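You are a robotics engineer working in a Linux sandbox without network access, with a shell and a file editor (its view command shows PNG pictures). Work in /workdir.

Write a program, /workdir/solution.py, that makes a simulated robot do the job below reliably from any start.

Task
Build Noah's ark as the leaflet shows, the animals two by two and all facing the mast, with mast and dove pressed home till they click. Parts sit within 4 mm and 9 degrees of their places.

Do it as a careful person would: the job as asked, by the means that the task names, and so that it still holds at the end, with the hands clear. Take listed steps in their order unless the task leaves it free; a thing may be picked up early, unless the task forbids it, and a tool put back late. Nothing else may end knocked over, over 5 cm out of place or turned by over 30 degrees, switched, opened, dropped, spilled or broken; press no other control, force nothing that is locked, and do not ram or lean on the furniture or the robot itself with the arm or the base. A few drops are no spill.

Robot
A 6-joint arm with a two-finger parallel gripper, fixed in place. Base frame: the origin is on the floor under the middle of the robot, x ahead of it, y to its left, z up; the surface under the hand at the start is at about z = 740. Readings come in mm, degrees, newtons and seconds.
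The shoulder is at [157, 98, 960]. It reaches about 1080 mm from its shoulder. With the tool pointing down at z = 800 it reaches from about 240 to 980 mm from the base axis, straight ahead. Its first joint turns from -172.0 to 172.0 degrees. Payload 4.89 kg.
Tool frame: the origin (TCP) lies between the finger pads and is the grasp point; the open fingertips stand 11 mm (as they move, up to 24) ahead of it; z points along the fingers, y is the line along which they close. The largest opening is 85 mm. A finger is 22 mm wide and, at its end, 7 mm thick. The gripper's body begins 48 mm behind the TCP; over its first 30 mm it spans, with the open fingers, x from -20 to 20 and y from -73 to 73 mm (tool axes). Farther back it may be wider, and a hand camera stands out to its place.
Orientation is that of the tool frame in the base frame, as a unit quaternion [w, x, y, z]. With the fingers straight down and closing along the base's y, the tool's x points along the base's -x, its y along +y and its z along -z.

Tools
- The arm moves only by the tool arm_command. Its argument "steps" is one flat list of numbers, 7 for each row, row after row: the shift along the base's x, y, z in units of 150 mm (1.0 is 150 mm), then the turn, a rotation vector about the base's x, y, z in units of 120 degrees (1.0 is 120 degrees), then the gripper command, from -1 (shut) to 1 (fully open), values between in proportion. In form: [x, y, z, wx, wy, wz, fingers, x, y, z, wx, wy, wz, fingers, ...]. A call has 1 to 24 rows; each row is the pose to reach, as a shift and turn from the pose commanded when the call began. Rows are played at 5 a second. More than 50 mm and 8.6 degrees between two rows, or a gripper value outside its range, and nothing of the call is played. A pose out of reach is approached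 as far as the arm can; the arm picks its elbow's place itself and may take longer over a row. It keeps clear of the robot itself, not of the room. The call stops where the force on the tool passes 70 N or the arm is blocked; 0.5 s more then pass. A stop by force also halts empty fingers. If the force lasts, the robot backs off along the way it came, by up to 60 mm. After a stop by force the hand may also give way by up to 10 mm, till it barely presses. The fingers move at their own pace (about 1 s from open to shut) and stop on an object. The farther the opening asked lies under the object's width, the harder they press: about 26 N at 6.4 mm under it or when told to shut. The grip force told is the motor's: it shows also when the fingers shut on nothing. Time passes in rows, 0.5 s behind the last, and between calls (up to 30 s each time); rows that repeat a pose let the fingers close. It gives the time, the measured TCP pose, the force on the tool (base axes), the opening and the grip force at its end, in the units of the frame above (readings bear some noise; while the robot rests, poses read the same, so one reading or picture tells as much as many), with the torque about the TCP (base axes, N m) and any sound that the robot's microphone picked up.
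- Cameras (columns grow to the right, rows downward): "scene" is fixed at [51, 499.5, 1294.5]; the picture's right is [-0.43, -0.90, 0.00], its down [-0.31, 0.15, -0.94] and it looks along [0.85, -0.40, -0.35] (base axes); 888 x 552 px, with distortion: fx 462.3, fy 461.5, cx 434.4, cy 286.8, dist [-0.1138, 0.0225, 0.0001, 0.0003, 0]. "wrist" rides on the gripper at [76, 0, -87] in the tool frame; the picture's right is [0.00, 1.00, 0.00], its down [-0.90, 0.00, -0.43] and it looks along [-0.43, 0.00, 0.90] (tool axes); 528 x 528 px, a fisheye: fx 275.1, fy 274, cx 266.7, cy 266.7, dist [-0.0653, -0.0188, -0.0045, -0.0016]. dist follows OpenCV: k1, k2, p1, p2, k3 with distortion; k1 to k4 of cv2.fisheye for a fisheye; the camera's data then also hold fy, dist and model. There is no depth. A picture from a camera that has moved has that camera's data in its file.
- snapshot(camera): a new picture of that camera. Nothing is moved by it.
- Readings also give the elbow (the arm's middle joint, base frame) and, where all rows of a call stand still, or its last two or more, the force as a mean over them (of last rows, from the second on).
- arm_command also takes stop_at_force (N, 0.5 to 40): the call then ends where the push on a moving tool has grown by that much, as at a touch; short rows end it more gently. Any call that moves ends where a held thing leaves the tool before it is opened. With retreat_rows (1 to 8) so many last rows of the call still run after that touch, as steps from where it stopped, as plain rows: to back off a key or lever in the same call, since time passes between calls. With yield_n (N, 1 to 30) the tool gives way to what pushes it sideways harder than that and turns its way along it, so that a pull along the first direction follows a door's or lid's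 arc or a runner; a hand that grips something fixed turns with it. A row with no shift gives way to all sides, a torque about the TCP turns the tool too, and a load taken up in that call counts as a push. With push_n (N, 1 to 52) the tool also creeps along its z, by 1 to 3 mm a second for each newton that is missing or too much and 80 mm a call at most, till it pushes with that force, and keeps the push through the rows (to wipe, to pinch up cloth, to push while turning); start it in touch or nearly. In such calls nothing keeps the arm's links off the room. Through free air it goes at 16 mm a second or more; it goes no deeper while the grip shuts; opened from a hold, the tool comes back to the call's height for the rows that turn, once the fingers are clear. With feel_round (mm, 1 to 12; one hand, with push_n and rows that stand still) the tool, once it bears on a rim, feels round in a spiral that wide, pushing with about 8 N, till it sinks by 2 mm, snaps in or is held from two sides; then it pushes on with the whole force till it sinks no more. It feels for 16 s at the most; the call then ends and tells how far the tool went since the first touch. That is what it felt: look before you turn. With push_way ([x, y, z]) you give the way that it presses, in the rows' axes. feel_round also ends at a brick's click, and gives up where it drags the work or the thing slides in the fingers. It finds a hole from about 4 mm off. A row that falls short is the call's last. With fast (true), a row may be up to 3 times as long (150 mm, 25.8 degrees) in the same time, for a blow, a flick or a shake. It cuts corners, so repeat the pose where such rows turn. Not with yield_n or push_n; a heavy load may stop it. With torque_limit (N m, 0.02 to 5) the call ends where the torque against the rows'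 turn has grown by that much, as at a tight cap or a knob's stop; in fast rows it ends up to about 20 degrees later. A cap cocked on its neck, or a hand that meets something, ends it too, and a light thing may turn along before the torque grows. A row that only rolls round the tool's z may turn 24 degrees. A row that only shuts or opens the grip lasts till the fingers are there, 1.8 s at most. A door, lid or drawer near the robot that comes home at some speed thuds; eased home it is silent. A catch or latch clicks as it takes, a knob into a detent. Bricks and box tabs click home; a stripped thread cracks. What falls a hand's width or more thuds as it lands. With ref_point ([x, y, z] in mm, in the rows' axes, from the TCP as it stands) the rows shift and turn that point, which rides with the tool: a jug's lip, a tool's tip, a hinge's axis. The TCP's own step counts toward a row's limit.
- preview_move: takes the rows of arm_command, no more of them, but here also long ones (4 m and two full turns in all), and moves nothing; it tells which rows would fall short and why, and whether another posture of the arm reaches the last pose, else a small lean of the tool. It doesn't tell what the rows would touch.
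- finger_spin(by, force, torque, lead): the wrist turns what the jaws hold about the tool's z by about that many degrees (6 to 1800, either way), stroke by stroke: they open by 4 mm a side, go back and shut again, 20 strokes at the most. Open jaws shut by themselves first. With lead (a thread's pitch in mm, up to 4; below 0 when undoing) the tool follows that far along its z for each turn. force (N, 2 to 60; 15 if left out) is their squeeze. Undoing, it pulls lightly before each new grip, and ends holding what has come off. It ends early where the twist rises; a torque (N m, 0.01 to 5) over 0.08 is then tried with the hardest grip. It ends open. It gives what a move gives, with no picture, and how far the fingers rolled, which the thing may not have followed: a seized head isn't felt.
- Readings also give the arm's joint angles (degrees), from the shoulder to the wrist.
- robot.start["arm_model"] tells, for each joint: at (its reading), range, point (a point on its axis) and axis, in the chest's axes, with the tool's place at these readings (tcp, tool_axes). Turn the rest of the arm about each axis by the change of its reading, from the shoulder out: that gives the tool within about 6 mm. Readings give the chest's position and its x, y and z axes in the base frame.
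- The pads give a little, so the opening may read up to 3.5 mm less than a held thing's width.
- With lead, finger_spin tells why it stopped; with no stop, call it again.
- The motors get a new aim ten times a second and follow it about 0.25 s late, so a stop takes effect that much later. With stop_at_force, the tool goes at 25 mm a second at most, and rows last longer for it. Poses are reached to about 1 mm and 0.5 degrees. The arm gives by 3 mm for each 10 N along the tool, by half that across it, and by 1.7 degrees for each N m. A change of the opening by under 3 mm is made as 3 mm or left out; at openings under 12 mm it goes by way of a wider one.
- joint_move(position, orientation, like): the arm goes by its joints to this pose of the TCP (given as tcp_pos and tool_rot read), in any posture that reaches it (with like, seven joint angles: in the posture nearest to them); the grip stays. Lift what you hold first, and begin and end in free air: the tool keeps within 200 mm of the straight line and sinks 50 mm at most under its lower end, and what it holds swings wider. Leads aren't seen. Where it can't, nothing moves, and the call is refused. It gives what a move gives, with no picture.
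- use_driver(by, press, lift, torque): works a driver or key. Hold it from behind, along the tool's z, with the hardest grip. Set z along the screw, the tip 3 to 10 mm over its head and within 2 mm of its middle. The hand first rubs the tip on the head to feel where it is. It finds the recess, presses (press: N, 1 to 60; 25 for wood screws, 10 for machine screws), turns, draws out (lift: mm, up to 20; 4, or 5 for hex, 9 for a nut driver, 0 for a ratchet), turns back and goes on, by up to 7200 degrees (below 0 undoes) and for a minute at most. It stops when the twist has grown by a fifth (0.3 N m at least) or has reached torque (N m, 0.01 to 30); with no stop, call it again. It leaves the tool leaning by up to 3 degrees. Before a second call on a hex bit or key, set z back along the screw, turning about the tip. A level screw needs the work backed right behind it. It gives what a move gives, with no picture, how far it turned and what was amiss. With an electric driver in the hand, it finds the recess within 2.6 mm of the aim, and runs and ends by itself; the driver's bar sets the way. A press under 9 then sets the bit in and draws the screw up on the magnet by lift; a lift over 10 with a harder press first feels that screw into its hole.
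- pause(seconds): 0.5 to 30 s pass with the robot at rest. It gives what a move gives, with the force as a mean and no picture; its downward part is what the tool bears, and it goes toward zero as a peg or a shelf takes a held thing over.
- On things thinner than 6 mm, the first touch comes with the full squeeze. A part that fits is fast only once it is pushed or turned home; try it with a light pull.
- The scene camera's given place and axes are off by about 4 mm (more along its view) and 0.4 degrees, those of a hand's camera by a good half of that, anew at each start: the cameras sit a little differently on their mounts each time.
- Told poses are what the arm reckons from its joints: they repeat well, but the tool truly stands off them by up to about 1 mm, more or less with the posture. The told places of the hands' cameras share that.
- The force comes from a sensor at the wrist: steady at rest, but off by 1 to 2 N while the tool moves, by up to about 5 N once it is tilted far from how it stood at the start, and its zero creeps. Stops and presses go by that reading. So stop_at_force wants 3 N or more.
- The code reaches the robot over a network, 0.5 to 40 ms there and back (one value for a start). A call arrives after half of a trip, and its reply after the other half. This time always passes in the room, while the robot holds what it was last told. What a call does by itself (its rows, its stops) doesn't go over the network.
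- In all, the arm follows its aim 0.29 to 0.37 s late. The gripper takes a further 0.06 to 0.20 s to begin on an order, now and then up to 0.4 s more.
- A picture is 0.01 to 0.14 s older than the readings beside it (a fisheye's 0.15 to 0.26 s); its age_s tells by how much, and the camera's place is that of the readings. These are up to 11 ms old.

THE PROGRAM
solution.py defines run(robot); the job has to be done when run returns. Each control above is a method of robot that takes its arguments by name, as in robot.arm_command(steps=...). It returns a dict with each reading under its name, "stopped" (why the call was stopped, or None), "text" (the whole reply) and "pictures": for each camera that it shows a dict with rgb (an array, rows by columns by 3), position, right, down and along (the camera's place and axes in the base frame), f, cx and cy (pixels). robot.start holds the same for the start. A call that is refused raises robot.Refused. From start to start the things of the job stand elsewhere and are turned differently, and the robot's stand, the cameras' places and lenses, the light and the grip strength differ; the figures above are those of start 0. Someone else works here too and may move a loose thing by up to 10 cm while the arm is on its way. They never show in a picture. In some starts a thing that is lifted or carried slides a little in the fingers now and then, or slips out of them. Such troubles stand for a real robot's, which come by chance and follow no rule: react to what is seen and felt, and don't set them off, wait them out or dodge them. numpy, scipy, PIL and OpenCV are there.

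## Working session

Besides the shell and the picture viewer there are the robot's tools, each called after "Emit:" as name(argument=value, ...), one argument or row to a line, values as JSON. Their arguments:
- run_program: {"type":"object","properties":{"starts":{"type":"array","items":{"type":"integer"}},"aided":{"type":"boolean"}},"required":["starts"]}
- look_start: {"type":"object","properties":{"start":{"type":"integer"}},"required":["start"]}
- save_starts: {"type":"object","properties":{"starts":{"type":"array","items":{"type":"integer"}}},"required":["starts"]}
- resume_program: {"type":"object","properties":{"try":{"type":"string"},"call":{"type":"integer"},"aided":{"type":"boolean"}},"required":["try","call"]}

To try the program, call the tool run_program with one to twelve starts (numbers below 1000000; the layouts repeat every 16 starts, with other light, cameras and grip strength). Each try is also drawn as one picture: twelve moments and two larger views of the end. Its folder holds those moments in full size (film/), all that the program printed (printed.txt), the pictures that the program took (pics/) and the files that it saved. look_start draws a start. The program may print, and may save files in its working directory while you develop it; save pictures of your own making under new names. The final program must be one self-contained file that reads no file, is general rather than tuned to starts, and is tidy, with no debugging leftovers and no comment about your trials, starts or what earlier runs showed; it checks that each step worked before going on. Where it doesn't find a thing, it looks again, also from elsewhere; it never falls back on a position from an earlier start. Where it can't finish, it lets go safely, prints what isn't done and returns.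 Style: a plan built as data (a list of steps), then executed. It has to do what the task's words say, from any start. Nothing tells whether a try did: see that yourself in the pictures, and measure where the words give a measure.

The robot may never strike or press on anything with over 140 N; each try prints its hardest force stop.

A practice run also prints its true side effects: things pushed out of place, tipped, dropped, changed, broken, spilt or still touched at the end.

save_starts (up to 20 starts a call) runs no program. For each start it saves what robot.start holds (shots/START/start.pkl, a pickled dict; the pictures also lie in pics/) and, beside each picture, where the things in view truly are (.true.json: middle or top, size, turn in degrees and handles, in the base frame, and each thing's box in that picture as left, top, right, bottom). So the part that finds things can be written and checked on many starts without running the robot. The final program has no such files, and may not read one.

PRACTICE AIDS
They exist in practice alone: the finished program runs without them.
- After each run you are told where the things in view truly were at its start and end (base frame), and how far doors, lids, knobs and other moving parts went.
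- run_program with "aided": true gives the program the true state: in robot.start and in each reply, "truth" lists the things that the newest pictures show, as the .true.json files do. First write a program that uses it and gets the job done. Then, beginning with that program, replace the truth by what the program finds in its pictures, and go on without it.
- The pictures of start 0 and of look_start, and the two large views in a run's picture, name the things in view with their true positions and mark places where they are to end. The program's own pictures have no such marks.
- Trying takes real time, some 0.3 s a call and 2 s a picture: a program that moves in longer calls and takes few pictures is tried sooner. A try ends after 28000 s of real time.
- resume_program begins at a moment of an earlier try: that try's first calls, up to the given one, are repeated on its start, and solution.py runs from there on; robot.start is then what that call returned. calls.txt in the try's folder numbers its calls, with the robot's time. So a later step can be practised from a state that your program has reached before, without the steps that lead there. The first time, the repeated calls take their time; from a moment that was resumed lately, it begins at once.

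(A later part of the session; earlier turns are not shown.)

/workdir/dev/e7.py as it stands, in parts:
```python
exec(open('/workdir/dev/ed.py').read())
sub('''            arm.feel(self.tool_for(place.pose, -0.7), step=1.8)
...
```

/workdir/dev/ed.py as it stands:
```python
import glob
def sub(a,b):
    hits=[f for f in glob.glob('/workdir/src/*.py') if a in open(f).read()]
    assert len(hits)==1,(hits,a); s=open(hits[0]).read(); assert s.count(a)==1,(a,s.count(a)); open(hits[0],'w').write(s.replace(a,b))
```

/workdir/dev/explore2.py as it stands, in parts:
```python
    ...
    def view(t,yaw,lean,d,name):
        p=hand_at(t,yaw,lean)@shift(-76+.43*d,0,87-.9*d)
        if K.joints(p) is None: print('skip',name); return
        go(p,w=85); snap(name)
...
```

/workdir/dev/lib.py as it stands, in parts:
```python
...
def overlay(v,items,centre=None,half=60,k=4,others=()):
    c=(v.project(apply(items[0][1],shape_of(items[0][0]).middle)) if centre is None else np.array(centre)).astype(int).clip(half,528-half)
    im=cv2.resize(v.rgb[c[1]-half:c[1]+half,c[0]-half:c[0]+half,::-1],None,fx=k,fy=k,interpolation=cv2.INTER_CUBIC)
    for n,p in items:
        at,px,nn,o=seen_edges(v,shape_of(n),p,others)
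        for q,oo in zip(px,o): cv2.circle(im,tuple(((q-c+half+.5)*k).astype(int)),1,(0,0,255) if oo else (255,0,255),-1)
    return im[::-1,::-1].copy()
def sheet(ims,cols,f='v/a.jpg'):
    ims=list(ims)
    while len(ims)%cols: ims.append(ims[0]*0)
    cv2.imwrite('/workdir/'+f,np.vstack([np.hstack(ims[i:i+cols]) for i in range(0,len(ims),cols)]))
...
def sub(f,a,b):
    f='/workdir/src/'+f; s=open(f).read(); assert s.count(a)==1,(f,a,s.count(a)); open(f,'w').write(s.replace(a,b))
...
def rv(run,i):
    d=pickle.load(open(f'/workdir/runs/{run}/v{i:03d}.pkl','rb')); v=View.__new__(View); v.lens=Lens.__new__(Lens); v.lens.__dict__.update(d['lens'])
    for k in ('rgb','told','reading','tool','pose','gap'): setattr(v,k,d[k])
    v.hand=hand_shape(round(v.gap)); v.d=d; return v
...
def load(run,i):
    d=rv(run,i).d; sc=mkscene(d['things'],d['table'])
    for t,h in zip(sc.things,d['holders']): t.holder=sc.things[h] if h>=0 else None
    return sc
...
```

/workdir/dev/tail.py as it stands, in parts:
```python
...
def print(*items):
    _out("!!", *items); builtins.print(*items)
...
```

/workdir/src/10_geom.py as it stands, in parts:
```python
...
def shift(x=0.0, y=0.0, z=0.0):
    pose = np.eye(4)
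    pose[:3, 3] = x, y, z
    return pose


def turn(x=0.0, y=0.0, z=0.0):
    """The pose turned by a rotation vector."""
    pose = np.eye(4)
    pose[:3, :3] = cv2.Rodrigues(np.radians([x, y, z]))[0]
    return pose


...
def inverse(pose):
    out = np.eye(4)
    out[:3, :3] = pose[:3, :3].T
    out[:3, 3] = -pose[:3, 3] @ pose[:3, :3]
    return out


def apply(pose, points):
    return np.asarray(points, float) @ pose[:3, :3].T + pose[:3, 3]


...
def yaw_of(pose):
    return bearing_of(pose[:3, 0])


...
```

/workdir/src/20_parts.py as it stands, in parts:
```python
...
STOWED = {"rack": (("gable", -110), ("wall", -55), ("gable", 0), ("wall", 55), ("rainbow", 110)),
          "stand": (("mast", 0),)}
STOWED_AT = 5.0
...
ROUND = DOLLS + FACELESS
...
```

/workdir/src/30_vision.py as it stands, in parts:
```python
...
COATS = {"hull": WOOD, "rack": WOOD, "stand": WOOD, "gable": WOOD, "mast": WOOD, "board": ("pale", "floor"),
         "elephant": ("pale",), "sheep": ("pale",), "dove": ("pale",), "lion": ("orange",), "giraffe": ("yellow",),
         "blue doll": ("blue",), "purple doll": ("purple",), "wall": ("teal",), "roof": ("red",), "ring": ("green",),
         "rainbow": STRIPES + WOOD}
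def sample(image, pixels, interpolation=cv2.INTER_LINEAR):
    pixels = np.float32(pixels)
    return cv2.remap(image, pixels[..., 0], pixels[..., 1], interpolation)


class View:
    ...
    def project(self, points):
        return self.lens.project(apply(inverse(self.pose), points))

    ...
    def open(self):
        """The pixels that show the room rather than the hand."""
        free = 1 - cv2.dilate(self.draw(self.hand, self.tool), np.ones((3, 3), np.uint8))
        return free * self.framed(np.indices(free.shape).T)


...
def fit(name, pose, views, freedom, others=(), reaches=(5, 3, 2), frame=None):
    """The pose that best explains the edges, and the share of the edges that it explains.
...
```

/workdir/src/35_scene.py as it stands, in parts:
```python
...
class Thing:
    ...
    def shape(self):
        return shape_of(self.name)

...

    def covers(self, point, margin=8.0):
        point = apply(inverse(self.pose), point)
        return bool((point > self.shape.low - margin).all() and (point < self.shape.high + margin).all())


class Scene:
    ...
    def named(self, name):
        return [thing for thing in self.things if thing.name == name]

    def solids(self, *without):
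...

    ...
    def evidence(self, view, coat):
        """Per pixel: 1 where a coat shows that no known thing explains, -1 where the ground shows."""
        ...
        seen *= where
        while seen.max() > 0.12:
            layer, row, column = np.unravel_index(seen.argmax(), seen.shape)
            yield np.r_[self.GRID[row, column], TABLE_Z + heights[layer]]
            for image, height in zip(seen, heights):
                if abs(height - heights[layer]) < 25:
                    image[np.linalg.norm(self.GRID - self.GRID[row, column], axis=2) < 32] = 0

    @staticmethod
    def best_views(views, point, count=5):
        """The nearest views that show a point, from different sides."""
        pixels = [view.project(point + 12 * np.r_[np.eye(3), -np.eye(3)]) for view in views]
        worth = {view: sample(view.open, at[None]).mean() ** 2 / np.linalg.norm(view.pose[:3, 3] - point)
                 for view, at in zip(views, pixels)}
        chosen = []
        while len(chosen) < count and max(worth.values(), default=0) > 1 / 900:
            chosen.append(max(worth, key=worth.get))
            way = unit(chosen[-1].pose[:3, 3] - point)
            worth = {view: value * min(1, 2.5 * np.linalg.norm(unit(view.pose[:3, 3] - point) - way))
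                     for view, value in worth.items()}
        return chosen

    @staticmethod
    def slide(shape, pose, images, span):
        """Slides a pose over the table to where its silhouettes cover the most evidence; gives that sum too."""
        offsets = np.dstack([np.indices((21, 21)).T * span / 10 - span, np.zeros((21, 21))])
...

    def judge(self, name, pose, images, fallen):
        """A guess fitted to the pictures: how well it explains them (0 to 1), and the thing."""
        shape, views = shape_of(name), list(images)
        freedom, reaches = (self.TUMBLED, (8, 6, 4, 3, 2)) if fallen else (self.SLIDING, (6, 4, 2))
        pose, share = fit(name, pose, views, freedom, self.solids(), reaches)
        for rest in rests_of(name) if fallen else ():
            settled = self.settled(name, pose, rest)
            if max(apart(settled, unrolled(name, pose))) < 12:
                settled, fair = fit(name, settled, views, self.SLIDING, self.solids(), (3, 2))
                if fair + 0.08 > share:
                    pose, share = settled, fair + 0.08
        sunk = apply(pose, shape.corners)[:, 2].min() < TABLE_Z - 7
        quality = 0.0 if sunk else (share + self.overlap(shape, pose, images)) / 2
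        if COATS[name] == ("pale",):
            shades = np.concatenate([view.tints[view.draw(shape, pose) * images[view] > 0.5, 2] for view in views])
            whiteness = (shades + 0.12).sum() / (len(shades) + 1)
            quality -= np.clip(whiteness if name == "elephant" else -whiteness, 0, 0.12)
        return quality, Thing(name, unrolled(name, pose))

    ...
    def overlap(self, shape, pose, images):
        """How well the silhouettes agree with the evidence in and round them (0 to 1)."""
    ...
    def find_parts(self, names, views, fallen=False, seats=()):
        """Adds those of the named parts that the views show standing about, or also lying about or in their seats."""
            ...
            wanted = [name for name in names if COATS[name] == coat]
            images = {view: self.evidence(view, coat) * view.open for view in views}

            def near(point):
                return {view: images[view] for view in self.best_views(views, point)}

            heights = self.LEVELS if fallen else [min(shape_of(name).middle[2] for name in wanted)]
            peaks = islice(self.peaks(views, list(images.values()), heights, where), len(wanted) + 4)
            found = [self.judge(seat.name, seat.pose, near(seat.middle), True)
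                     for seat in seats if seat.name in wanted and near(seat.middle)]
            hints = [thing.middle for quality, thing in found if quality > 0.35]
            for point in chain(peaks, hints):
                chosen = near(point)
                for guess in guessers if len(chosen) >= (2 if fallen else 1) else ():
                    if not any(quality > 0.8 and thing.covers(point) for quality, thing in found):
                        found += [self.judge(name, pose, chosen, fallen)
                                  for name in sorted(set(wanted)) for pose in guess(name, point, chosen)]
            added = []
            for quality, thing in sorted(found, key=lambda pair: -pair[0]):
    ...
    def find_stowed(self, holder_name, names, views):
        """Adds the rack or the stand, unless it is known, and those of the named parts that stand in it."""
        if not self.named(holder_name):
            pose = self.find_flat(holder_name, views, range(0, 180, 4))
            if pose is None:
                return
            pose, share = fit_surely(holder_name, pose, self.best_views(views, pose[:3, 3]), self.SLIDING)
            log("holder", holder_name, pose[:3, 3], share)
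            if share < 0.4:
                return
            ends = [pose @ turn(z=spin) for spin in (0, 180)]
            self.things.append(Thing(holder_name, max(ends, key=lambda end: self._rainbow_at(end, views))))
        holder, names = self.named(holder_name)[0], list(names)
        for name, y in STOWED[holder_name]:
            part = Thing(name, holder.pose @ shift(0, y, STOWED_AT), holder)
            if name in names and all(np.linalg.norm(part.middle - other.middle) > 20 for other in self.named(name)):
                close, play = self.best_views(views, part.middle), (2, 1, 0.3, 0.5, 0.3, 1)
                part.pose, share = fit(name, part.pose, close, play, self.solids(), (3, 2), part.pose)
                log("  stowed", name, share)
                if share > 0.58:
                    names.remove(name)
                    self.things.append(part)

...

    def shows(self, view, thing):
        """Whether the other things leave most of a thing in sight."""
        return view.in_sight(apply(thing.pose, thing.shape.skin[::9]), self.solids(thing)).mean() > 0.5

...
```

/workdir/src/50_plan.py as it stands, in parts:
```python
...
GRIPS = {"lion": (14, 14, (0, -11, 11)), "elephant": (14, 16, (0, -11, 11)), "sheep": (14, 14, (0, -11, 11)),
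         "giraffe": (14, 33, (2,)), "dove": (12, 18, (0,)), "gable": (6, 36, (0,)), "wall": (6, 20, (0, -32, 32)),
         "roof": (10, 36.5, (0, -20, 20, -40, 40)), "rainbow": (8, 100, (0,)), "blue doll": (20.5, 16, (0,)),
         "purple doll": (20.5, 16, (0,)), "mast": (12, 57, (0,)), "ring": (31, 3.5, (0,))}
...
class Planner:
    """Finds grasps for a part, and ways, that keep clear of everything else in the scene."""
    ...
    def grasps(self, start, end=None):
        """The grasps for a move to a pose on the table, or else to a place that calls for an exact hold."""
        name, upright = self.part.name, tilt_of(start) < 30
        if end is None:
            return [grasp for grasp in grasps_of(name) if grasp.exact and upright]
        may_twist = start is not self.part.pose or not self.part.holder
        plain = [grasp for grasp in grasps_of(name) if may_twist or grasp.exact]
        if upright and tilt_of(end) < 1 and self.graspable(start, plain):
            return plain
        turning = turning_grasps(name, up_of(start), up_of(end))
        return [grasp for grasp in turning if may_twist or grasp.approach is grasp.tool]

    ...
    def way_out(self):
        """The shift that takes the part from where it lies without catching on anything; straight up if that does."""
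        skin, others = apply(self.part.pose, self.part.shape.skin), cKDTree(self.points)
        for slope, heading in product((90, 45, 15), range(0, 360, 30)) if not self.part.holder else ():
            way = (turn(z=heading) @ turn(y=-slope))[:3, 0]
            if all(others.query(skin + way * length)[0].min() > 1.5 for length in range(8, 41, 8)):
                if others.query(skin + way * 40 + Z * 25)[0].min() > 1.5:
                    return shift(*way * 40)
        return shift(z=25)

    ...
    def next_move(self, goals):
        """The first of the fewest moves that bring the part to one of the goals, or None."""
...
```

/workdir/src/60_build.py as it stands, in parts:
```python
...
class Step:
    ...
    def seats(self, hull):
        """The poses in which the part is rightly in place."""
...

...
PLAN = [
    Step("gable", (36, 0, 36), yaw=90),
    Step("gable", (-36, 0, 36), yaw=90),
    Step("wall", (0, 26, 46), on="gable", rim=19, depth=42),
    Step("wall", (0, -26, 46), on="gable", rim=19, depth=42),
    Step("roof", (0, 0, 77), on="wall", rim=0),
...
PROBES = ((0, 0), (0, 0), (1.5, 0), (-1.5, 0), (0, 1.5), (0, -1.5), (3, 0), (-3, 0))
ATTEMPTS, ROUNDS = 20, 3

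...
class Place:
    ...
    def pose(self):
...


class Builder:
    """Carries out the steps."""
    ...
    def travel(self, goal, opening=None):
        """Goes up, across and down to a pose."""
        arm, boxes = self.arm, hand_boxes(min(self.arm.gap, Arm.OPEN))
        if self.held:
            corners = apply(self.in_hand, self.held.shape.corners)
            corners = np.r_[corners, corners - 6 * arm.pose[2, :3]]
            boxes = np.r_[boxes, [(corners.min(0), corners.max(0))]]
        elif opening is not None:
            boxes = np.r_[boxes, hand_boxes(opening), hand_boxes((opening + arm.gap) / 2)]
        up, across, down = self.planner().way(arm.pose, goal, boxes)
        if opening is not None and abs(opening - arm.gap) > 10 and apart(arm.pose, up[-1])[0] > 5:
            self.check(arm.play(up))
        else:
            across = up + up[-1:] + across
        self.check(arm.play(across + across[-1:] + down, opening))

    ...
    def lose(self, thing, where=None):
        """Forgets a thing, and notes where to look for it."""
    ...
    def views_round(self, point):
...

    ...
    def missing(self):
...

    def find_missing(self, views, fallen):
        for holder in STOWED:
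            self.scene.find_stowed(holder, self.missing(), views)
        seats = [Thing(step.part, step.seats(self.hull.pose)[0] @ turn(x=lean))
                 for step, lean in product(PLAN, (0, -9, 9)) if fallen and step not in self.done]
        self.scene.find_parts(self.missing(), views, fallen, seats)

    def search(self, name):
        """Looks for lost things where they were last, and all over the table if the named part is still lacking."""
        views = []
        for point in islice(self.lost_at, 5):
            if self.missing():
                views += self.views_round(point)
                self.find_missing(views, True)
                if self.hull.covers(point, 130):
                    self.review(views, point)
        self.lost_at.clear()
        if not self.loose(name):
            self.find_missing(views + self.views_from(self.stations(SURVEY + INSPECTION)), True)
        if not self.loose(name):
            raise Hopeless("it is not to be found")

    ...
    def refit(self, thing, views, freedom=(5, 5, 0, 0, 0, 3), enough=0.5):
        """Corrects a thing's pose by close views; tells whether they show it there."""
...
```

View /workdir/v/a.jpg

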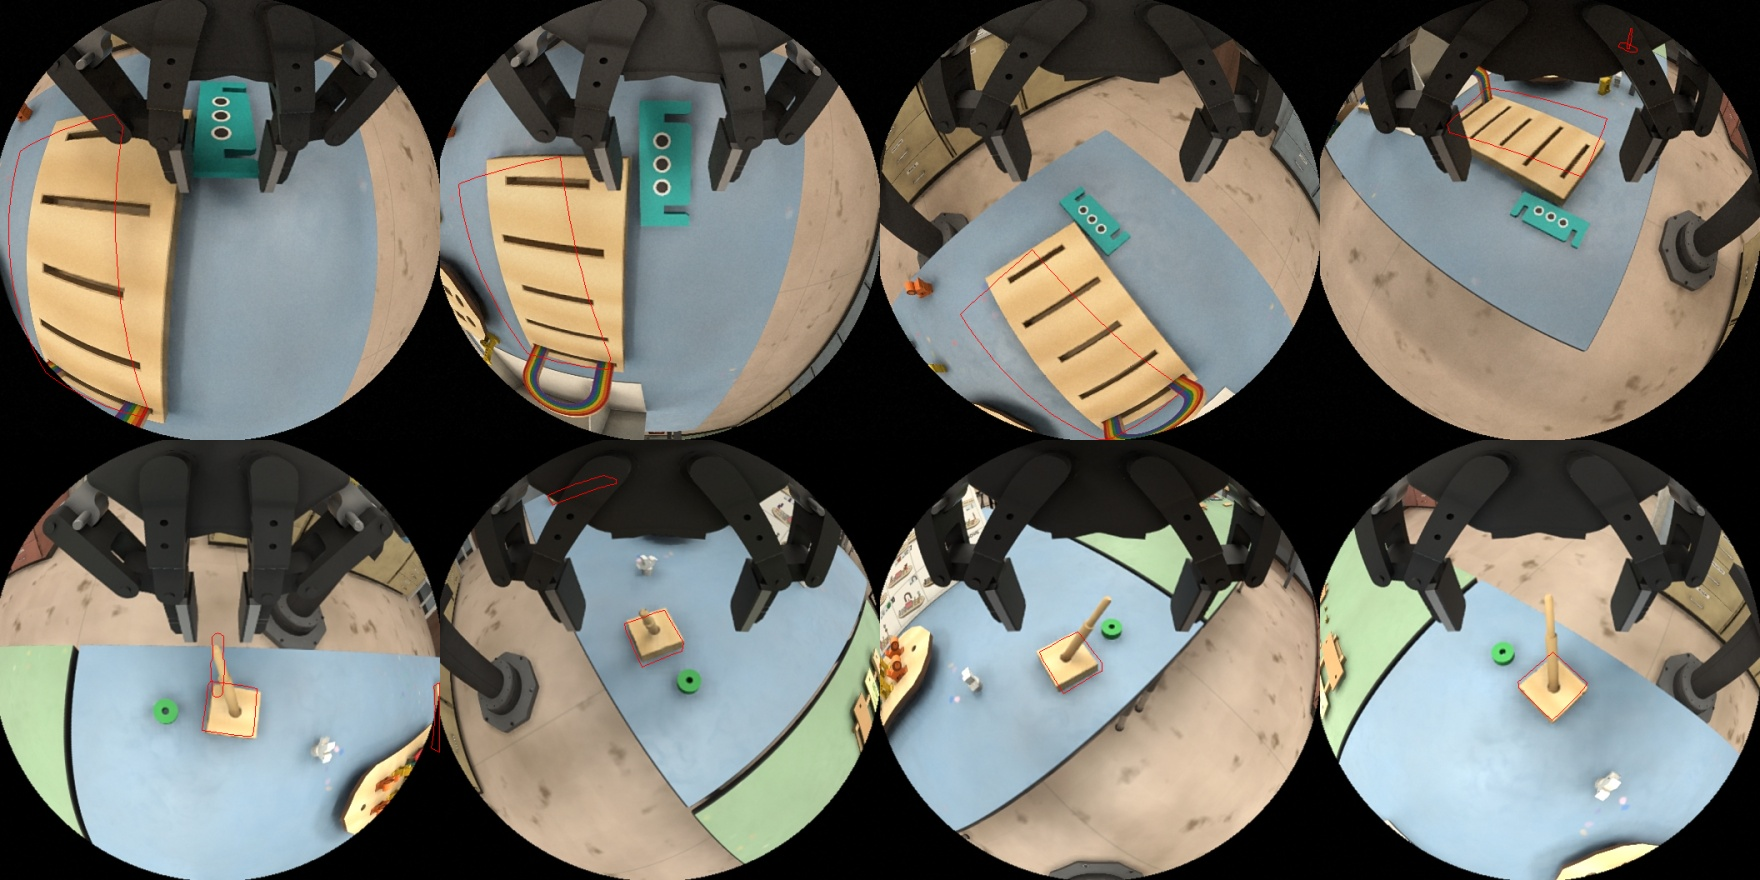

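```bash
cd /workdir && cat src/40_arm.py | sed -n 1,145p; sed -n '/^def hand_boxes/,/^def /p' src/*.py; cat > dev/t1.py <<'E'
exec(open('/workdir/dev/lib.py').read())
def log(*a): pass
run='027_start73'
sc=load(run,32); v=rv(run,32); v2=rv(run,33)
w=[t for t in sc.named('wall') if not t.holder][0]
P=Planner(sc,K,w)
print('way out',P.way_out()[:3,3]); print(v.tool, v2.tool, v2.d['held'], v2.gap)
for t in sc.things:
    if t.name in('rack','rainbow'): print(t.name,t.pose[:3,3],yaw_of(t.pose))
E
timeout 100 python dev/t1.py | cut -c1-650;  awk '$2>264 && $2<300' runs/027_start73/calls.txt | cut -c1-100
```

```text
# ---------------------------------------------------------------- the arm

class Trouble(Exception):
    """A step did not go as it should."""


class Hopeless(Trouble):
    """Trying the step again would not help."""


def hand_at(point, yaw, lean=0.0):
    """The tool pointing down at a point; the camera looks toward the yaw, and a lean tips the fingers that way."""
    return shift(*point) @ turn(z=yaw) @ turn(y=180 - lean)


class Kinematics:
    """The arm's links, in the elbow-up posture in which it starts."""

    LOW = np.array([-165, -60, 12, 15, 25, -170])
    HIGH = np.array([165, 108, 150, 205, 155, 170])

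    def __init__(self, start):
        model = start["arm_model"]
        points = np.array(model["point"]) + start["chest position"]
        tcp = np.array(model["tcp"]) + start["chest position"]
        across = np.array(model["axis"][1])
        self.root = points[0]
        self.upper, self.fore = (np.linalg.norm(np.cross(points[b] - points[a], across)) for a, b in ((1, 3), (3, 4)))
        self.link = abs((points[6] - points[5]) @ model["axis"][5])
        self.side = (points[5] - points[0]) @ across
        self.hand = (tcp - points[5]) @ model["axis"][6]

    def frames(self, q):
        """The poses of the elbow, the first wrist joint and the tool."""
        elbow = shift(*self.root) @ turn(z=q[0]) @ turn(y=q[1]) @ shift(z=self.upper) @ turn(y=q[2])
        wrist = elbow @ shift(z=self.fore) @ turn(y=-q[3])
        tool = wrist @ shift(self.link, self.side) @ turn(x=90 - q[4]) @ turn(z=-q[5]) @ shift(z=-self.hand)
        return elbow, wrist, tool @ turn(y=180)

    def joints(self, tool, slack=0):
        """The joint angles for a tool pose, or None where they pass their limits by more than the slack."""
        centre = tool[:3, 3] - self.hand * tool[:3, 2] - self.root
        radius = np.hypot(centre[0], centre[1])
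        if radius < self.side + 100:
            return None
        pan = np.degrees(np.arctan2(centre[1], centre[0]) - np.arcsin(self.side / radius))
        back = turn(z=-pan)[:3, :3]
        centre, axes = back @ centre, back @ tool[:3, :3]
        pitch = np.arctan2(axes[0, 2], -axes[2, 2])
        x, z = centre[0] - self.link * np.cos(pitch), centre[2] - self.link * np.sin(pitch)
        cosine = (x * x + z * z - self.upper ** 2 - self.fore ** 2) / (2 * self.upper * self.fore)
        bend = np.arccos(np.clip(cosine, -1, 1))
        lean = np.arctan2(x, z) - np.arctan2(self.fore * np.sin(bend), self.upper + self.fore * np.cos(bend))
        link = np.array([np.cos(pitch), 0, np.sin(pitch)]) @ axes
        q = np.r_[pan, np.degrees([lean, bend, lean + bend + pitch, np.arccos(axes[1, 2]),
                                   np.arctan2(link[1], -link[0])])]
        return q if (q >= self.LOW - slack).all() and (q <= self.HIGH + slack).all() else None


class Arm:
    """Plays tool poses on the robot and keeps track of the commanded pose."""

    OPEN = 85.0

    def __init__(self, robot):
        self.robot, self.links = robot, Kinematics(robot.start)
        self.reply, self.opening, self.catches = robot.start, self.OPEN, 0
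        self.pose = self.measured

    @property
    def measured(self):
        pose = shift(*self.reply["tcp_pos"])
        pose[:3, :3] = Rotation.from_quat(np.roll(self.reply["tool_rot"], -1)).as_matrix()
        return pose

    @property
    def gap(self):
        return self.reply["finger_gap"]

    @property
    def force(self):
        return np.array(self.reply.get("mean force", self.reply["wrist_force"]))

    def note(self, reply):
        """Keeps a reply, and counts the catches that have been heard to take and not to let go again."""
        self.reply, heard = reply, str(reply.get("heard"))
        self.catches = max(self.catches + heard.count("snap") + heard.count("click") - heard.count("pop"), 0)
        if reply.get("heard"): log("   heard", heard, self.catches)

    def line(self, goal, step=40.0, start=None):
        """Rows along a straight line."""
        start = self.pose if start is None else start
        way, spin = goal[:3, 3] - start[:3, 3], turn_between(start, goal)
        count = int(max(np.linalg.norm(way) / step, np.linalg.norm(spin) / 8)) + 1
        return [shift(*(start[:3, 3] + way * part)) @ turn(*(spin * part)) @ shift(*-start[:3, 3]) @ start
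                for part in np.arange(1, count + 1) / count]

    def play(self, poses, opening=None, **options):
        """Runs through the poses; gives why the arm stopped early, or None."""
        self.opening = self.opening if opening is None else float(np.clip(opening, 0, self.OPEN))
        for first in range(0, len(poses), 24):
            rows, origin = poses[first:first + 24], self.pose
            steps = [[*(pose[:3, 3] - origin[:3, 3]) / 150, *turn_between(origin, pose) / 120,
                      2 * self.opening / self.OPEN - 1] for pose in rows]
            try:
                self.note(self.robot.arm_command(steps=np.ravel(steps).tolist(), **options))
            except self.robot.Refused as refusal:
                raise Trouble(str(refusal)) from refusal
            self._follow(rows[-1])
            if self.reply["stopped"]:
                return self.reply["stopped"]
            if apart(rows[-1], self.measured)[0] > 4 and not options: log("SHORT", apart(rows[-1], self.measured), self.reply["joint angles"])
            if apart(rows[-1], self.measured)[0] > 12:
                return "the arm fell short"
        return None

    def _follow(self, aim):
        measured = self.measured
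        distance, angle = apart(aim, measured)
        trust = 1.0 if distance > 2 or angle > 1 else 0.2
        self.pose = turn(*turn_between(aim, measured) * trust) @ aim
        self.pose[:3, 3] = aim[:3, 3] + (measured[:3, 3] - aim[:3, 3]) * trust

    def move(self, goal, step=40.0, opening=None, **options):
        return self.play(self.line(goal, step), opening, **options)

    def feel(self, goal, force=4.0, step=4.0, above=None):
        """Lines up above a goal and goes down to it until something is touched; tells whether that happened."""
        self.pose = self.measured
        above = shift(z=self.pose[2, 3] - goal[2, 3]) @ goal if above is None else above
        return bool(self.play(self.line(above, step) + self.line(goal, step, above), stop_at_force=force))

    def press(self, force):
        """Pushes straight down with a force while giving way to the sides, and then eases off."""
        for push in (force, 1.5):
            self.play([self.pose] * 9, push_n=push, push_way=[0, 0, -1], yield_n=max(push / 9, 1))
            log("   pushed", push, self.reply["wrist_force"], self.measured[:3, 3], self.reply["stopped"])

    def grip(self, opening):
        self.play([self.pose], opening)

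    def rest(self):
        self.note(self.robot.pause(seconds=0.5))


def hand_boxes(gap):
    """Boxes round the gripper in the tool's axes, as lowest and highest corners; the pads come first."""
    y, tip = gap / 2, fingertip(gap)
    finger = [((-11, y, tip - 38), (11, y + 8, tip)),
              ((-9, y + 8, tip - 38), (9, y + 14, tip - 3)),
              ((-19.5, y + 0.5, tip - 75), (19.5, y + 16, tip - 37.5)),
              ((-14, y + 15, tip - 62), (14, y + 32, tip - 42)),
              ((-14, y + 15, tip - 80), (14, y / 2 + 52, tip - 56))]
    fingers = [box for (a, b, c), (d, e, f) in finger for box in (((a, b, c), (d, e, f)), ((a, -e, c), (d, -b, f)))]
    half = 65 + gap / 10
    return np.array(fingers + [((-20, -half, -100), (20, half, -52)), ((-52, -40, -280), (39, 40, -76)),
                               ((40, -20, -125), (102, 20, -72))])


@lru_cache(None)
def hand_shape(gap):
way out [28.28  0.   28.28]
[[ -0.85  -0.44  -0.28 716.54]
 [ -0.42   0.9   -0.14 252.38]
 [  0.31   0.    -0.95 806.53]
 [  0.     0.     0.     1.  ]] [[  0.95   0.     0.31 717.08]
 [  0.    -1.     0.   544.56]
 [  0.31   0.    -0.95 791.92]
 [  0.     0.     0.     1.  ]] ('wall', array([[ -0.95,  -0.31,   0.  , -52.06],
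       [  0.  ,   0.  ,   1.  , -19.5 ],
       [ -0.31,   0.95,  -0.  ,   7.87],
       [  0.  ,   0.  ,   0.  ,   1.  ]])) 38.8
rack [796.78 398.38 740.14] -86.5867011830072
rainbow [905.67 404.5  745.78] -86.47831692758011
136 264.2 s pause
137 264.2 s snapshot
138 278.9 s arm_command
139 279.9 s pause
140 279.9 s snapshot
141 282.8 s arm_command
142 284.9 s arm_command
143 286.8 s arm_command
144 292.4 s arm_command
145 293.9 s arm_command
146 294.9 s pause
147 294.9 s snapshot
148 298.3 s arm_command
149 299.3 s pause
```

```bash
cd /workdir && cp -r src dev/src_027 && cat > dev/e1.py <<'E'
exec(open('/workdir/dev/ed.py').read())
sub('''            corners = np.r_[corners, corners - 6 * arm.pose[2, :3]]
''','''            sag = 6 if self.grasp.exact else 35
            corners = np.r_[corners, corners - sag * arm.pose[2, :3]]
''')
sub('''    def shows(self, view, thing):''','''    def is_lodged(self, part):
        """Whether a part reaches into a slot or a hole."""
        foot = min(apply(part.pose, part.shape.corners), key=itemgetter(2))
        return bool(part.holder) or any(thing.covers(foot, -2.5) for thing in self.things if thing.name not in GRIPS)

    def shows(self, view, thing):''')
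sub('''start is not self.part.pose or not self.part.holder''','''start is not self.part.pose or not self.scene.is_lodged(self.part)''')
sub('''        for slope, heading in product((90, 45, 15), range(0, 360, 30)) if not self.part.holder else ():''',
'''        for slope, heading in () if self.scene.is_lodged(self.part) else product((90, 45, 15), range(0, 360, 30)):''')
sub('''        seats = [Thing(step.part, step.seats(self.hull.pose)[0] @ turn(x=lean))
                 for step, lean in product(PLAN, (0, -9, 9)) if fallen and step not in self.done]
        self.scene.find_parts(self.missing(), views, fallen, seats)
''','''        self.scene.find_parts(self.missing(), views, fallen, self.lodgings() if fallen else ())

    def lodgings(self):
        """The poses in which a part may stick, straight or cocked, in its place or where it was stowed."""
        homes = [(step.part, step.seats(self.hull.pose)[0]) for step in PLAN if step not in self.done]
        homes += [(name, holder.pose @ shift(0, y, STOWED_AT + 6))
                  for holder in self.scene.things for name, y in STOWED.get(holder.name, ())]
        return [Thing(name, pose @ turn(*lean)) for name, pose in homes for lean in COCKED[:None if name in ROUND else 3]]
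''')
sub('''ATTEMPTS, ROUNDS = 20, 3''','''# How a part may lean in a slot, and then in a round hole.
COCKED = ((0, 0), (9, 0), (-9, 0), (0, 12), (0, -12), (12, 8), (12, -8), (-12, 8), (-12, -8))
ATTEMPTS, ROUNDS = 20, 3''')
sub('''                views += self.views_round(point)
                self.find_missing(views, True)
''','''                views += self.views_round(point)
                for holder in [thing for name in STOWED for thing in self.scene.named(name) if thing.covers(point, 100)]:
                    if not self.refit(holder, self.scene.best_views(views, holder.middle), enough=0.6):
                        self.lose(holder)
                self.find_missing(views, True)
''')
E
python dev/e1.py && cat > dev/t1.py <<'E'
exec(open('/workdir/dev/lib.py').read())
def log(*a): print(*(np.round(np.float64(i), 2).tolist() if isinstance(i, (np.ndarray, float, np.floating)) else i for i in a))
def mk(run,i):
    b=Builder.__new__(Builder); b.scene=load(run,i); b.hull=b.scene.named('hull')[0]; b.lost_at=[]; b.held=None
    b.done={}
    for st in PLAN:
        for t in b.scene.named(st.part):
            if t.holder is b.hull and np.linalg.norm((inverse(b.hull.pose)@t.pose)[:3,3]-st.at)<6: b.done[st]=t
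    return b
if __name__=='__main__':
  for run,rng,point in (('027_start73',(35,36,37),(672,545,743)),('027_start70',(148,149,150),(849,140,840)),('027_start70',(152,153,154),(853,22,830))):
    b=mk(run,rng[-1]); views=[rv(run,i) for i in rng]; print(run,b.missing()); t0=time.time()
    for holder in [thing for name in STOWED for thing in b.scene.named(name) if thing.covers(point, 100)]:
        if not b.refit(holder, b.scene.best_views(views, holder.middle), enough=0.6): b.lose(holder)
    b.find_missing(views,True); print(b.missing(),time.time()-t0)
    for m in b.scene.named('mast'): print('lodged',b.scene.is_lodged(m), m.pose[:3,3])
E
timeout 300 python dev/t1.py | cut -c1-200; grep -n -E "STOWED_AT|\"stand\"|\"rack\"" src/20_parts.py | cut -c1-200
```

```text
027_start73 ['wall']
   refit rack [2.07, -11.1, 0.0] [0.0, 0.0, -9.05] 0.47
LOST rack [796.78, 398.38, 751.14]
flat rack 0.82
holder rack [790.21, 439.52, 740.09] 0.9
  stowed wall 0.24
  stowed wall 0.51
  stowed rainbow 0.0
  found wall [673.34, 545.4, 743.02] 179.78 [0.0, -1.0, -0.0] 0.98
['rainbow'] 8.287530899047852
lodged True [ 739.59 -334.33  745.08]
027_start70 ['mast']
   refit stand [2.94, 4.18, 0.0] [-0.0, 0.0, -1.06] 0.9
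  stowed mast 0.38
  found mast [853.49, 21.92, 829.24] -18.57 [-0.1, 0.13, 0.99] 0.63
[] 16.086246490478516
lodged False [850.35  31.35 767.03]
027_start70 ['mast']
   refit stand [3.07, 3.92, 0.0] [-0.0, 0.0, -0.83] 0.93
  stowed mast 0.18
['mast'] 10.25632929801941
6:STOWED = {"rack": (("gable", -110), ("wall", -55), ("gable", 0), ("wall", 55), ("rainbow", 110)),
7:          "stand": (("mast", 0),)}
8:STOWED_AT = 5.0
22:    slots = [mark(rectangle(0, y, widths[name], 10 if name == "rainbow" else 8), 2, 22) for name, y in STOWED["rack"]]
106:SHAPES = {"hull": hull_shape, "rack": rack_shape, "stand": stand_shape, "board": board_shape, "lion": lion_shape,
```

```bash
cd /workdir && cat > dev/t2.py <<'E'
__name__='x'
exec(open('/workdir/dev/t1.py').read())
run='027_start70'; ims=[]
for rng in ((148,149,150),(152,153,154)):
    b=mk(run,rng[-1]); views=[rv(run,i) for i in rng]; sc=b.scene
    st=sc.named('stand')[0]; b.refit(st,views)
    images={v: sc.evidence(v,COATS['mast'])*v.open for v in views}
    res=[]
    for s in b.lodgings():
        if s.name=='mast' and st.covers(s.pose[:3,3]):
            p,share=fit('mast',s.pose,views,sc.TUMBLED,sc.solids(),(8,6,4,3,2))
            q,t=sc.judge('mast',s.pose,images,True); res.append((share,p)); print((inverse(st.pose)@p)[:3,3],p[:3,2],round(share,2),round(sc.overlap(t.shape,p,images),2),round(q,2))
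    p=max(res,key=itemgetter(0))[1]
    ims+=[overlay(v,[('mast',p),('stand',st.pose)],half=70,k=3) for v in views]
sheet(ims,3)
E
timeout 300 python dev/t2.py | cut -c1-200; sed -n '/^def stand_shape/,/^def /p;/^def mast_shape/,/^def /p' src/20_parts.py
```

```text
def stand_shape():
    return Shape(prism(rectangle(0, 0, 60, 60), 2, 0, 22), [mark(oval(0, 0, 7.2, count=12), 2, 22)], 4)


def board_shape():
def mast_shape():
    return Shape(lathe([(6, 0), (6, 82), (4, 82), (4, 123), (2.5, 126)]))


def ring_shape():Traceback (most recent call last):
  File "/workdir/dev/t2.py", line 2, in <module>
    exec(open('/workdir/dev/t1.py').read())
    ~~~~^^^^^^^^^^^^^^^^^^^^^^^^^^^^^^^^^^^
  File "<string>", line 1, in <module>
  File "<string>", line 2, in <module>
  File "/workdir/src/35_scene.py", line 3, in <module>
    @dataclass(eq=False)
     ~~~~~~~~~^^^^^^^^^^
    return _process_class(cls, init, repr, eq, order, unsafe_hash,
                          frozen, match_args, kw_only, slots,
                          weakref_slot)
    and _is_type(type, cls, dataclasses, dataclasses.KW_ONLY,
        ~~~~~~~~^^^^^^^^^^^^^^^^^^^^^^^^^^^^^^^^^^^^^^^^^^^^^
                 _is_kw_only))):
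                 ^^^^^^^^^^^^
    ns = sys.modules.get(cls.__module__).__dict__
         ^^^^^^^^^^^^^^^^^^^^^^^^^^^^^^^^^^^^^^^^
AttributeError: 'NoneType' object has no attribute '__dict__'. Did you mean: '__dir__'?
```

View /workdir/v/a.jpg

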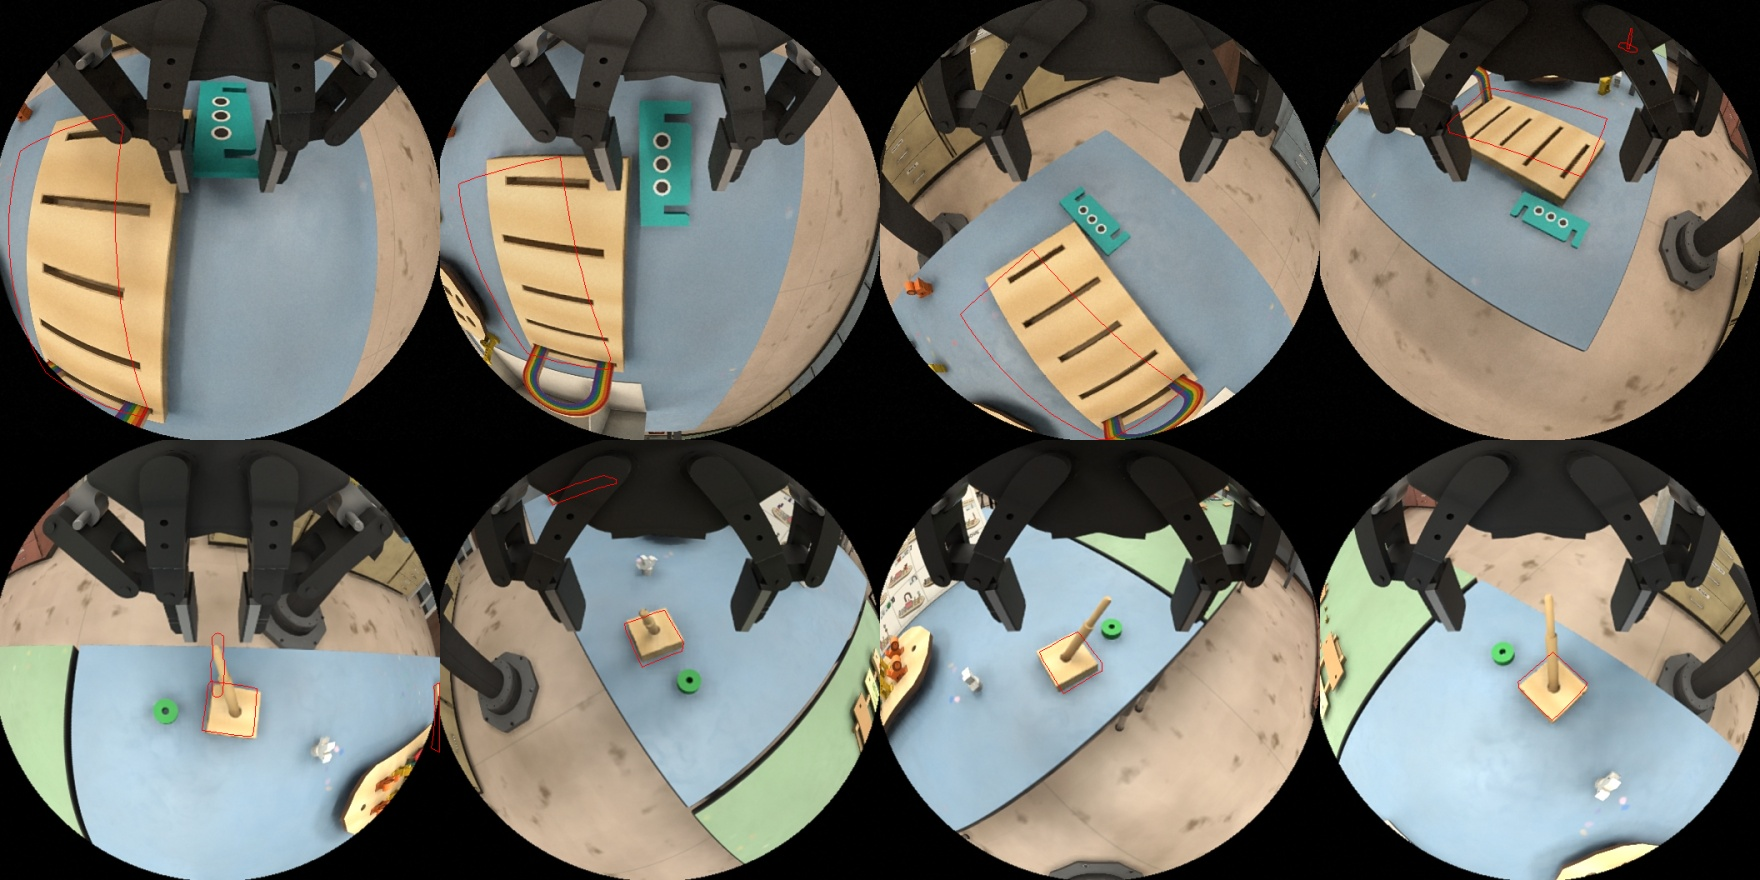

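```bash
cd /workdir && sed -n '2,10p' dev/t1.py >> dev/lib.py && sed -i '1,2d' dev/t2.py && sed -i "1i exec(open('/workdir/dev/lib.py').read())" dev/t2.py && tail -3 dev/lib.py && sed -i '$d' dev/lib.py && timeout 300 python dev/t2.py | cut -c1-200
```

```text
            if t.holder is b.hull and np.linalg.norm((inverse(b.hull.pose)@t.pose)[:3,3]-st.at)<6: b.done[st]=t
    return b
if __name__=='__main__':
   refit stand [2.94, 4.18, 0.0] [-0.0, 0.0, -1.06] 0.9
[1.67 3.31 6.19] [ 0.03 -0.06  1.  ] 0.43 0.29 0.36
[ 2.39  3.42 10.71] [ 0.02 -0.19  0.98] 0.55 0.32 0.43
[ 2.4  -2.14 10.64] [-0.1   0.1   0.99] 0.21 0.05 0.13
[-3.52  3.27  9.2 ] [0.22 0.06 0.97] 0.16 0.02 0.09
[ 3.05 -3.78  9.58] [-0.25 -0.14  0.96] 0.36 0.11 0.23
[-1.77  5.71 12.81] [ 0.25 -0.14  0.96] 0.2 0.02 0.11
[-0.27  0.71  6.23] [ 0.02 -0.3   0.95] 0.44 0.35 0.39
[-0.75 -2.05  6.57] [0.02 0.22 0.97] 0.29 0.16 0.22
[ 4.55 -2.69 10.42] [-0.2   0.05  0.98] 0.2 0.01 0.11
   refit stand [3.07, 3.92, 0.0] [-0.0, 0.0, -0.83] 0.93
[ 2.5   0.05 13.26] [-0.03 -0.06  1.  ] 0.2 0.01 0.1
[-2.02  0.03  6.3 ] [ 0.07 -0.13  0.99] 0.33 0.25 0.29
[-5.45 -2.21  7.41] [-0.06  0.2   0.98] 0.2 0.0 0.1
[ 0.48 -0.26 17.93] [0.15 0.16 0.98] 0.09 0.0 0.05
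[ 2.35 -2.37 10.29] [-0.18 -0.18  0.97] 0.24 0.01 0.13
[-7.9   0.14  6.17] [ 0.3  -0.02  0.95] 0.15 0.0 0.08
[0.53 2.69 8.39] [ 0.03 -0.35  0.94] 0.49 0.42 0.45
[-5.56 -2.11 11.96] [0.01 0.3  0.95] 0.15 0.0 0.08
[-4.7  -2.79  8.77] [-0.18  0.13  0.98] 0.15 0.01 0.08
```

View /workdir/v/a.jpg

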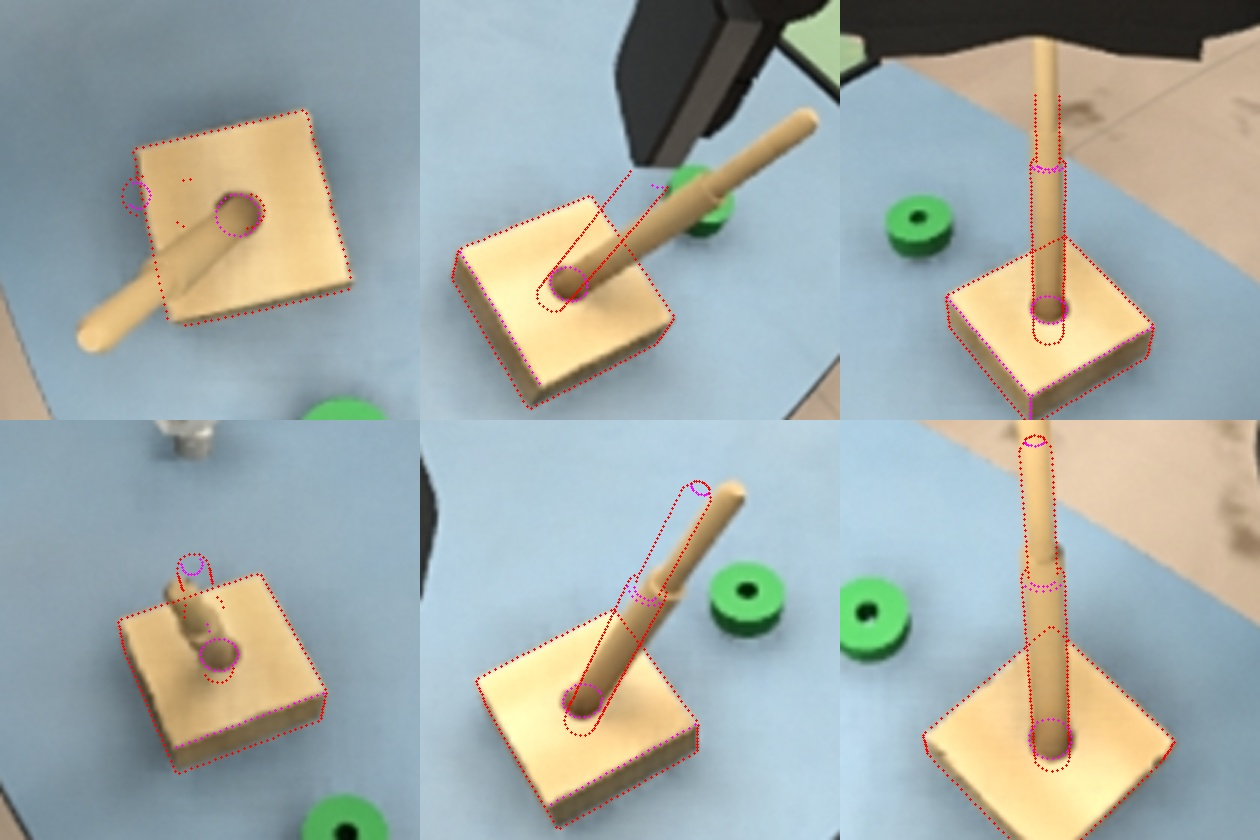

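```bash
cd /workdir && cat > dev/e1.py <<'E'
exec(open('/workdir/dev/ed.py').read())
sub('''# How a part may lean in a slot, and then in a round hole.
COCKED = ((0, 0), (9, 0), (-9, 0), (0, 12), (0, -12), (12, 8), (12, -8), (-12, 8), (-12, -8))
''','')
sub('''        self.scene.find_parts(self.missing(), views, fallen, self.lodgings() if fallen else ())

    def lodgings(self):
        """The poses in which a part may stick, straight or cocked, in its place or where it was stowed."""
        homes = [(step.part, step.seats(self.hull.pose)[0]) for step in PLAN if step not in self.done]
        homes += [(name, holder.pose @ shift(0, y, STOWED_AT + 6))
                  for holder in self.scene.things for name, y in STOWED.get(holder.name, ())]
        return [Thing(name, pose @ turn(*lean)) for name, pose in homes for lean in COCKED[:None if name in ROUND else 3]]
''','''        seats = [Thing(step.part, step.seats(self.hull.pose)[0]) for step in PLAN if step not in self.done]
        seats += [part for thing in self.scene.things for part in thing.berths()]
        self.scene.find_parts(self.missing(), views, fallen, seats if fallen else ())
''')
sub('''    def covers(self, point, margin=8.0):''','''    def berths(self):
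        """The parts that belong in the rack or the stand, as they would stand in it."""
        return [Thing(name, self.pose @ shift(0, y, STOWED_AT), self) for name, y in STOWED.get(self.name, ())]

    def covers(self, point, margin=8.0):''')
sub('''        holder, names = self.named(holder_name)[0], list(names)
        for name, y in STOWED[holder_name]:
            part = Thing(name, holder.pose @ shift(0, y, STOWED_AT), holder)
            if name''','''        names = list(names)
        for part in self.named(holder_name)[0].berths():
            name = part.name
            if name''')
sub('''            found = [self.judge(seat.name, seat.pose, near(seat.middle), True)
                     for seat in seats if seat.name in wanted and near(seat.middle)]
''','''            found = [self.judge(seat.name, pose, near(seat.middle), True)
                     for seat in seats if seat.name in wanted and near(seat.middle)
                     for pose in self.cocked_guesses(seat, near(seat.middle))]
''')
sub('''    def judge(self, name, pose, images, fallen):''','''    @staticmethod
    def cocked_guesses(seat, images):
        """Poses in a slot or hole: straight, leaning on either side, and so cocked as to cover the most evidence."""
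        poses = [seat.pose @ shift(z=min(np.hypot(*lean) / 2, 12)) @ turn(*lean)
                 for lean in product(range(-30, 31, 3), repeat=2)]
        clouds = np.float32([apply(pose, seat.shape.skin[::9]) for pose in poses])
        covered = sum(sample(image, view.project(clouds)).sum(1) for view, image in images.items())
        return [seat.pose @ turn(x=lean) for lean in (0, -9, 9)] + [poses[covered.argmax()]]

    def judge(self, name, pose, images, fallen):''')
sub('''                for holder in [thing for name in STOWED for thing in self.scene.named(name) if thing.covers(point, 100)]:
''','''                for holder in [thing for thing in self.scene.things if thing.berths() and thing.covers(point, 100)]:
''')
E
python dev/e1.py && cat > dev/t1.py <<'E'
exec(open('/workdir/dev/lib.py').read())
for run,rng,point in (('027_start73',(35,36,37),(672,545,743)),('027_start70',(148,149,150),(849,140,840)),('027_start70',(152,153,154),(853,22,830))):
    b=mk(run,rng[-1]); views=[rv(run,i) for i in rng]; print(run,b.missing()); t0=time.time()
    for holder in [thing for name in STOWED for thing in b.scene.named(name) if thing.covers(point, 100)]:
        if not b.refit(holder, b.scene.best_views(views, holder.middle), enough=0.6): b.lose(holder)
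    b.find_missing(views,True); print(b.missing(),time.time()-t0)
    for m in b.scene.named('mast'):
        print('lodged',b.scene.is_lodged(m), m.pose[:3,3]); P=Planner(b.scene,K,m); mv=P.next_move(PLAN[15].seats(b.hull.pose)); print(mv and (mv.cost,mv.pose[:3,3]), P.way_out()[:3,3])
E
timeout 300 python dev/t1.py | cut -c1-200; grep -n -B1 -A3 -E "found giraffe|hull again" runs/027_start69/log.txt | sed -n 8,50p | cut -c1-170
```

```text
027_start73 ['wall']
   refit rack [2.07, -11.1, 0.0] [0.0, 0.0, -9.05] 0.47
LOST rack [796.78, 398.38, 751.14]
flat rack 0.82
holder rack [790.21, 439.52, 740.09] 0.9
  stowed wall 0.24
  stowed wall 0.51
  stowed rainbow 0.0
  found wall [673.34, 545.4, 743.02] 179.78 [0.0, -1.0, -0.0] 0.98
['rainbow'] 9.2340726852417
lodged True [ 739.59 -334.33  745.08]
(0.0, array([ 854.78, -122.48,  775.87])) [ 0.  0. 25.]
027_start70 ['mast']
   refit stand [2.94, 4.18, 0.0] [-0.0, 0.0, -1.06] 0.9
  stowed mast 0.38
  found mast [852.23, 38.56, 810.64] 35.22 [0.24, 0.35, 0.91] 0.81
[] 3.040955066680908
lodged True [850.88  65.21 753.57]
(0.0, array([846.45, 335.41, 775.96])) [ 0.  0. 25.]
027_start70 ['mast']
   refit stand [3.07, 3.92, 0.0] [-0.0, 0.0, -0.83] 0.93
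  stowed mast 0.18
  found mast [852.16, 38.34, 811.04] 17.41 [0.12, 0.41, 0.91] 0.83
[] 1.0273590087890625
lodged True [850.9   64.98 753.97]
(0.0, array([845.53, 334.34, 775.96])) [ 0.  0. 25.]
223-LOST giraffe [803.32, 287.99, 817.95]
224:#92 #93 #94   found giraffe [836.6, 260.05, 800.16] -39.67 [-0.98, -0.0, 0.2] 0.89
225-   refit hull [0.03, 0.02, -0.0] [-0.0, -0.0, -0.01] 0.98
226-   refit roof [0.04, -0.31, 0.15] [-0.38, 0.0, 0.05] 0.94
227-   placed roof [-0.29, 0.4, 0.85] 0.18
--
251-!! giraffe: it is not in the fingers
252:#103 #104 #105   found giraffe [855.61, 241.92, 793.09] -112.16 [-0.0, -1.0, -0.0] 0.96
253-   refit hull [0.48, -0.53, 0.0] [0.0, 0.0, 0.16] 0.21
254-#106 #107 #108 #109 flat hull 0.69
255:hull again 0.85 [42.4, -6.54, -0.0]
256-   refit roof [2.61, 4.25, 16.46] [-3.13, 4.59, -2.7] 0.43
257-!! roof: it is out of place
258-LOST roof [797.33, 362.81, 844.35]
```

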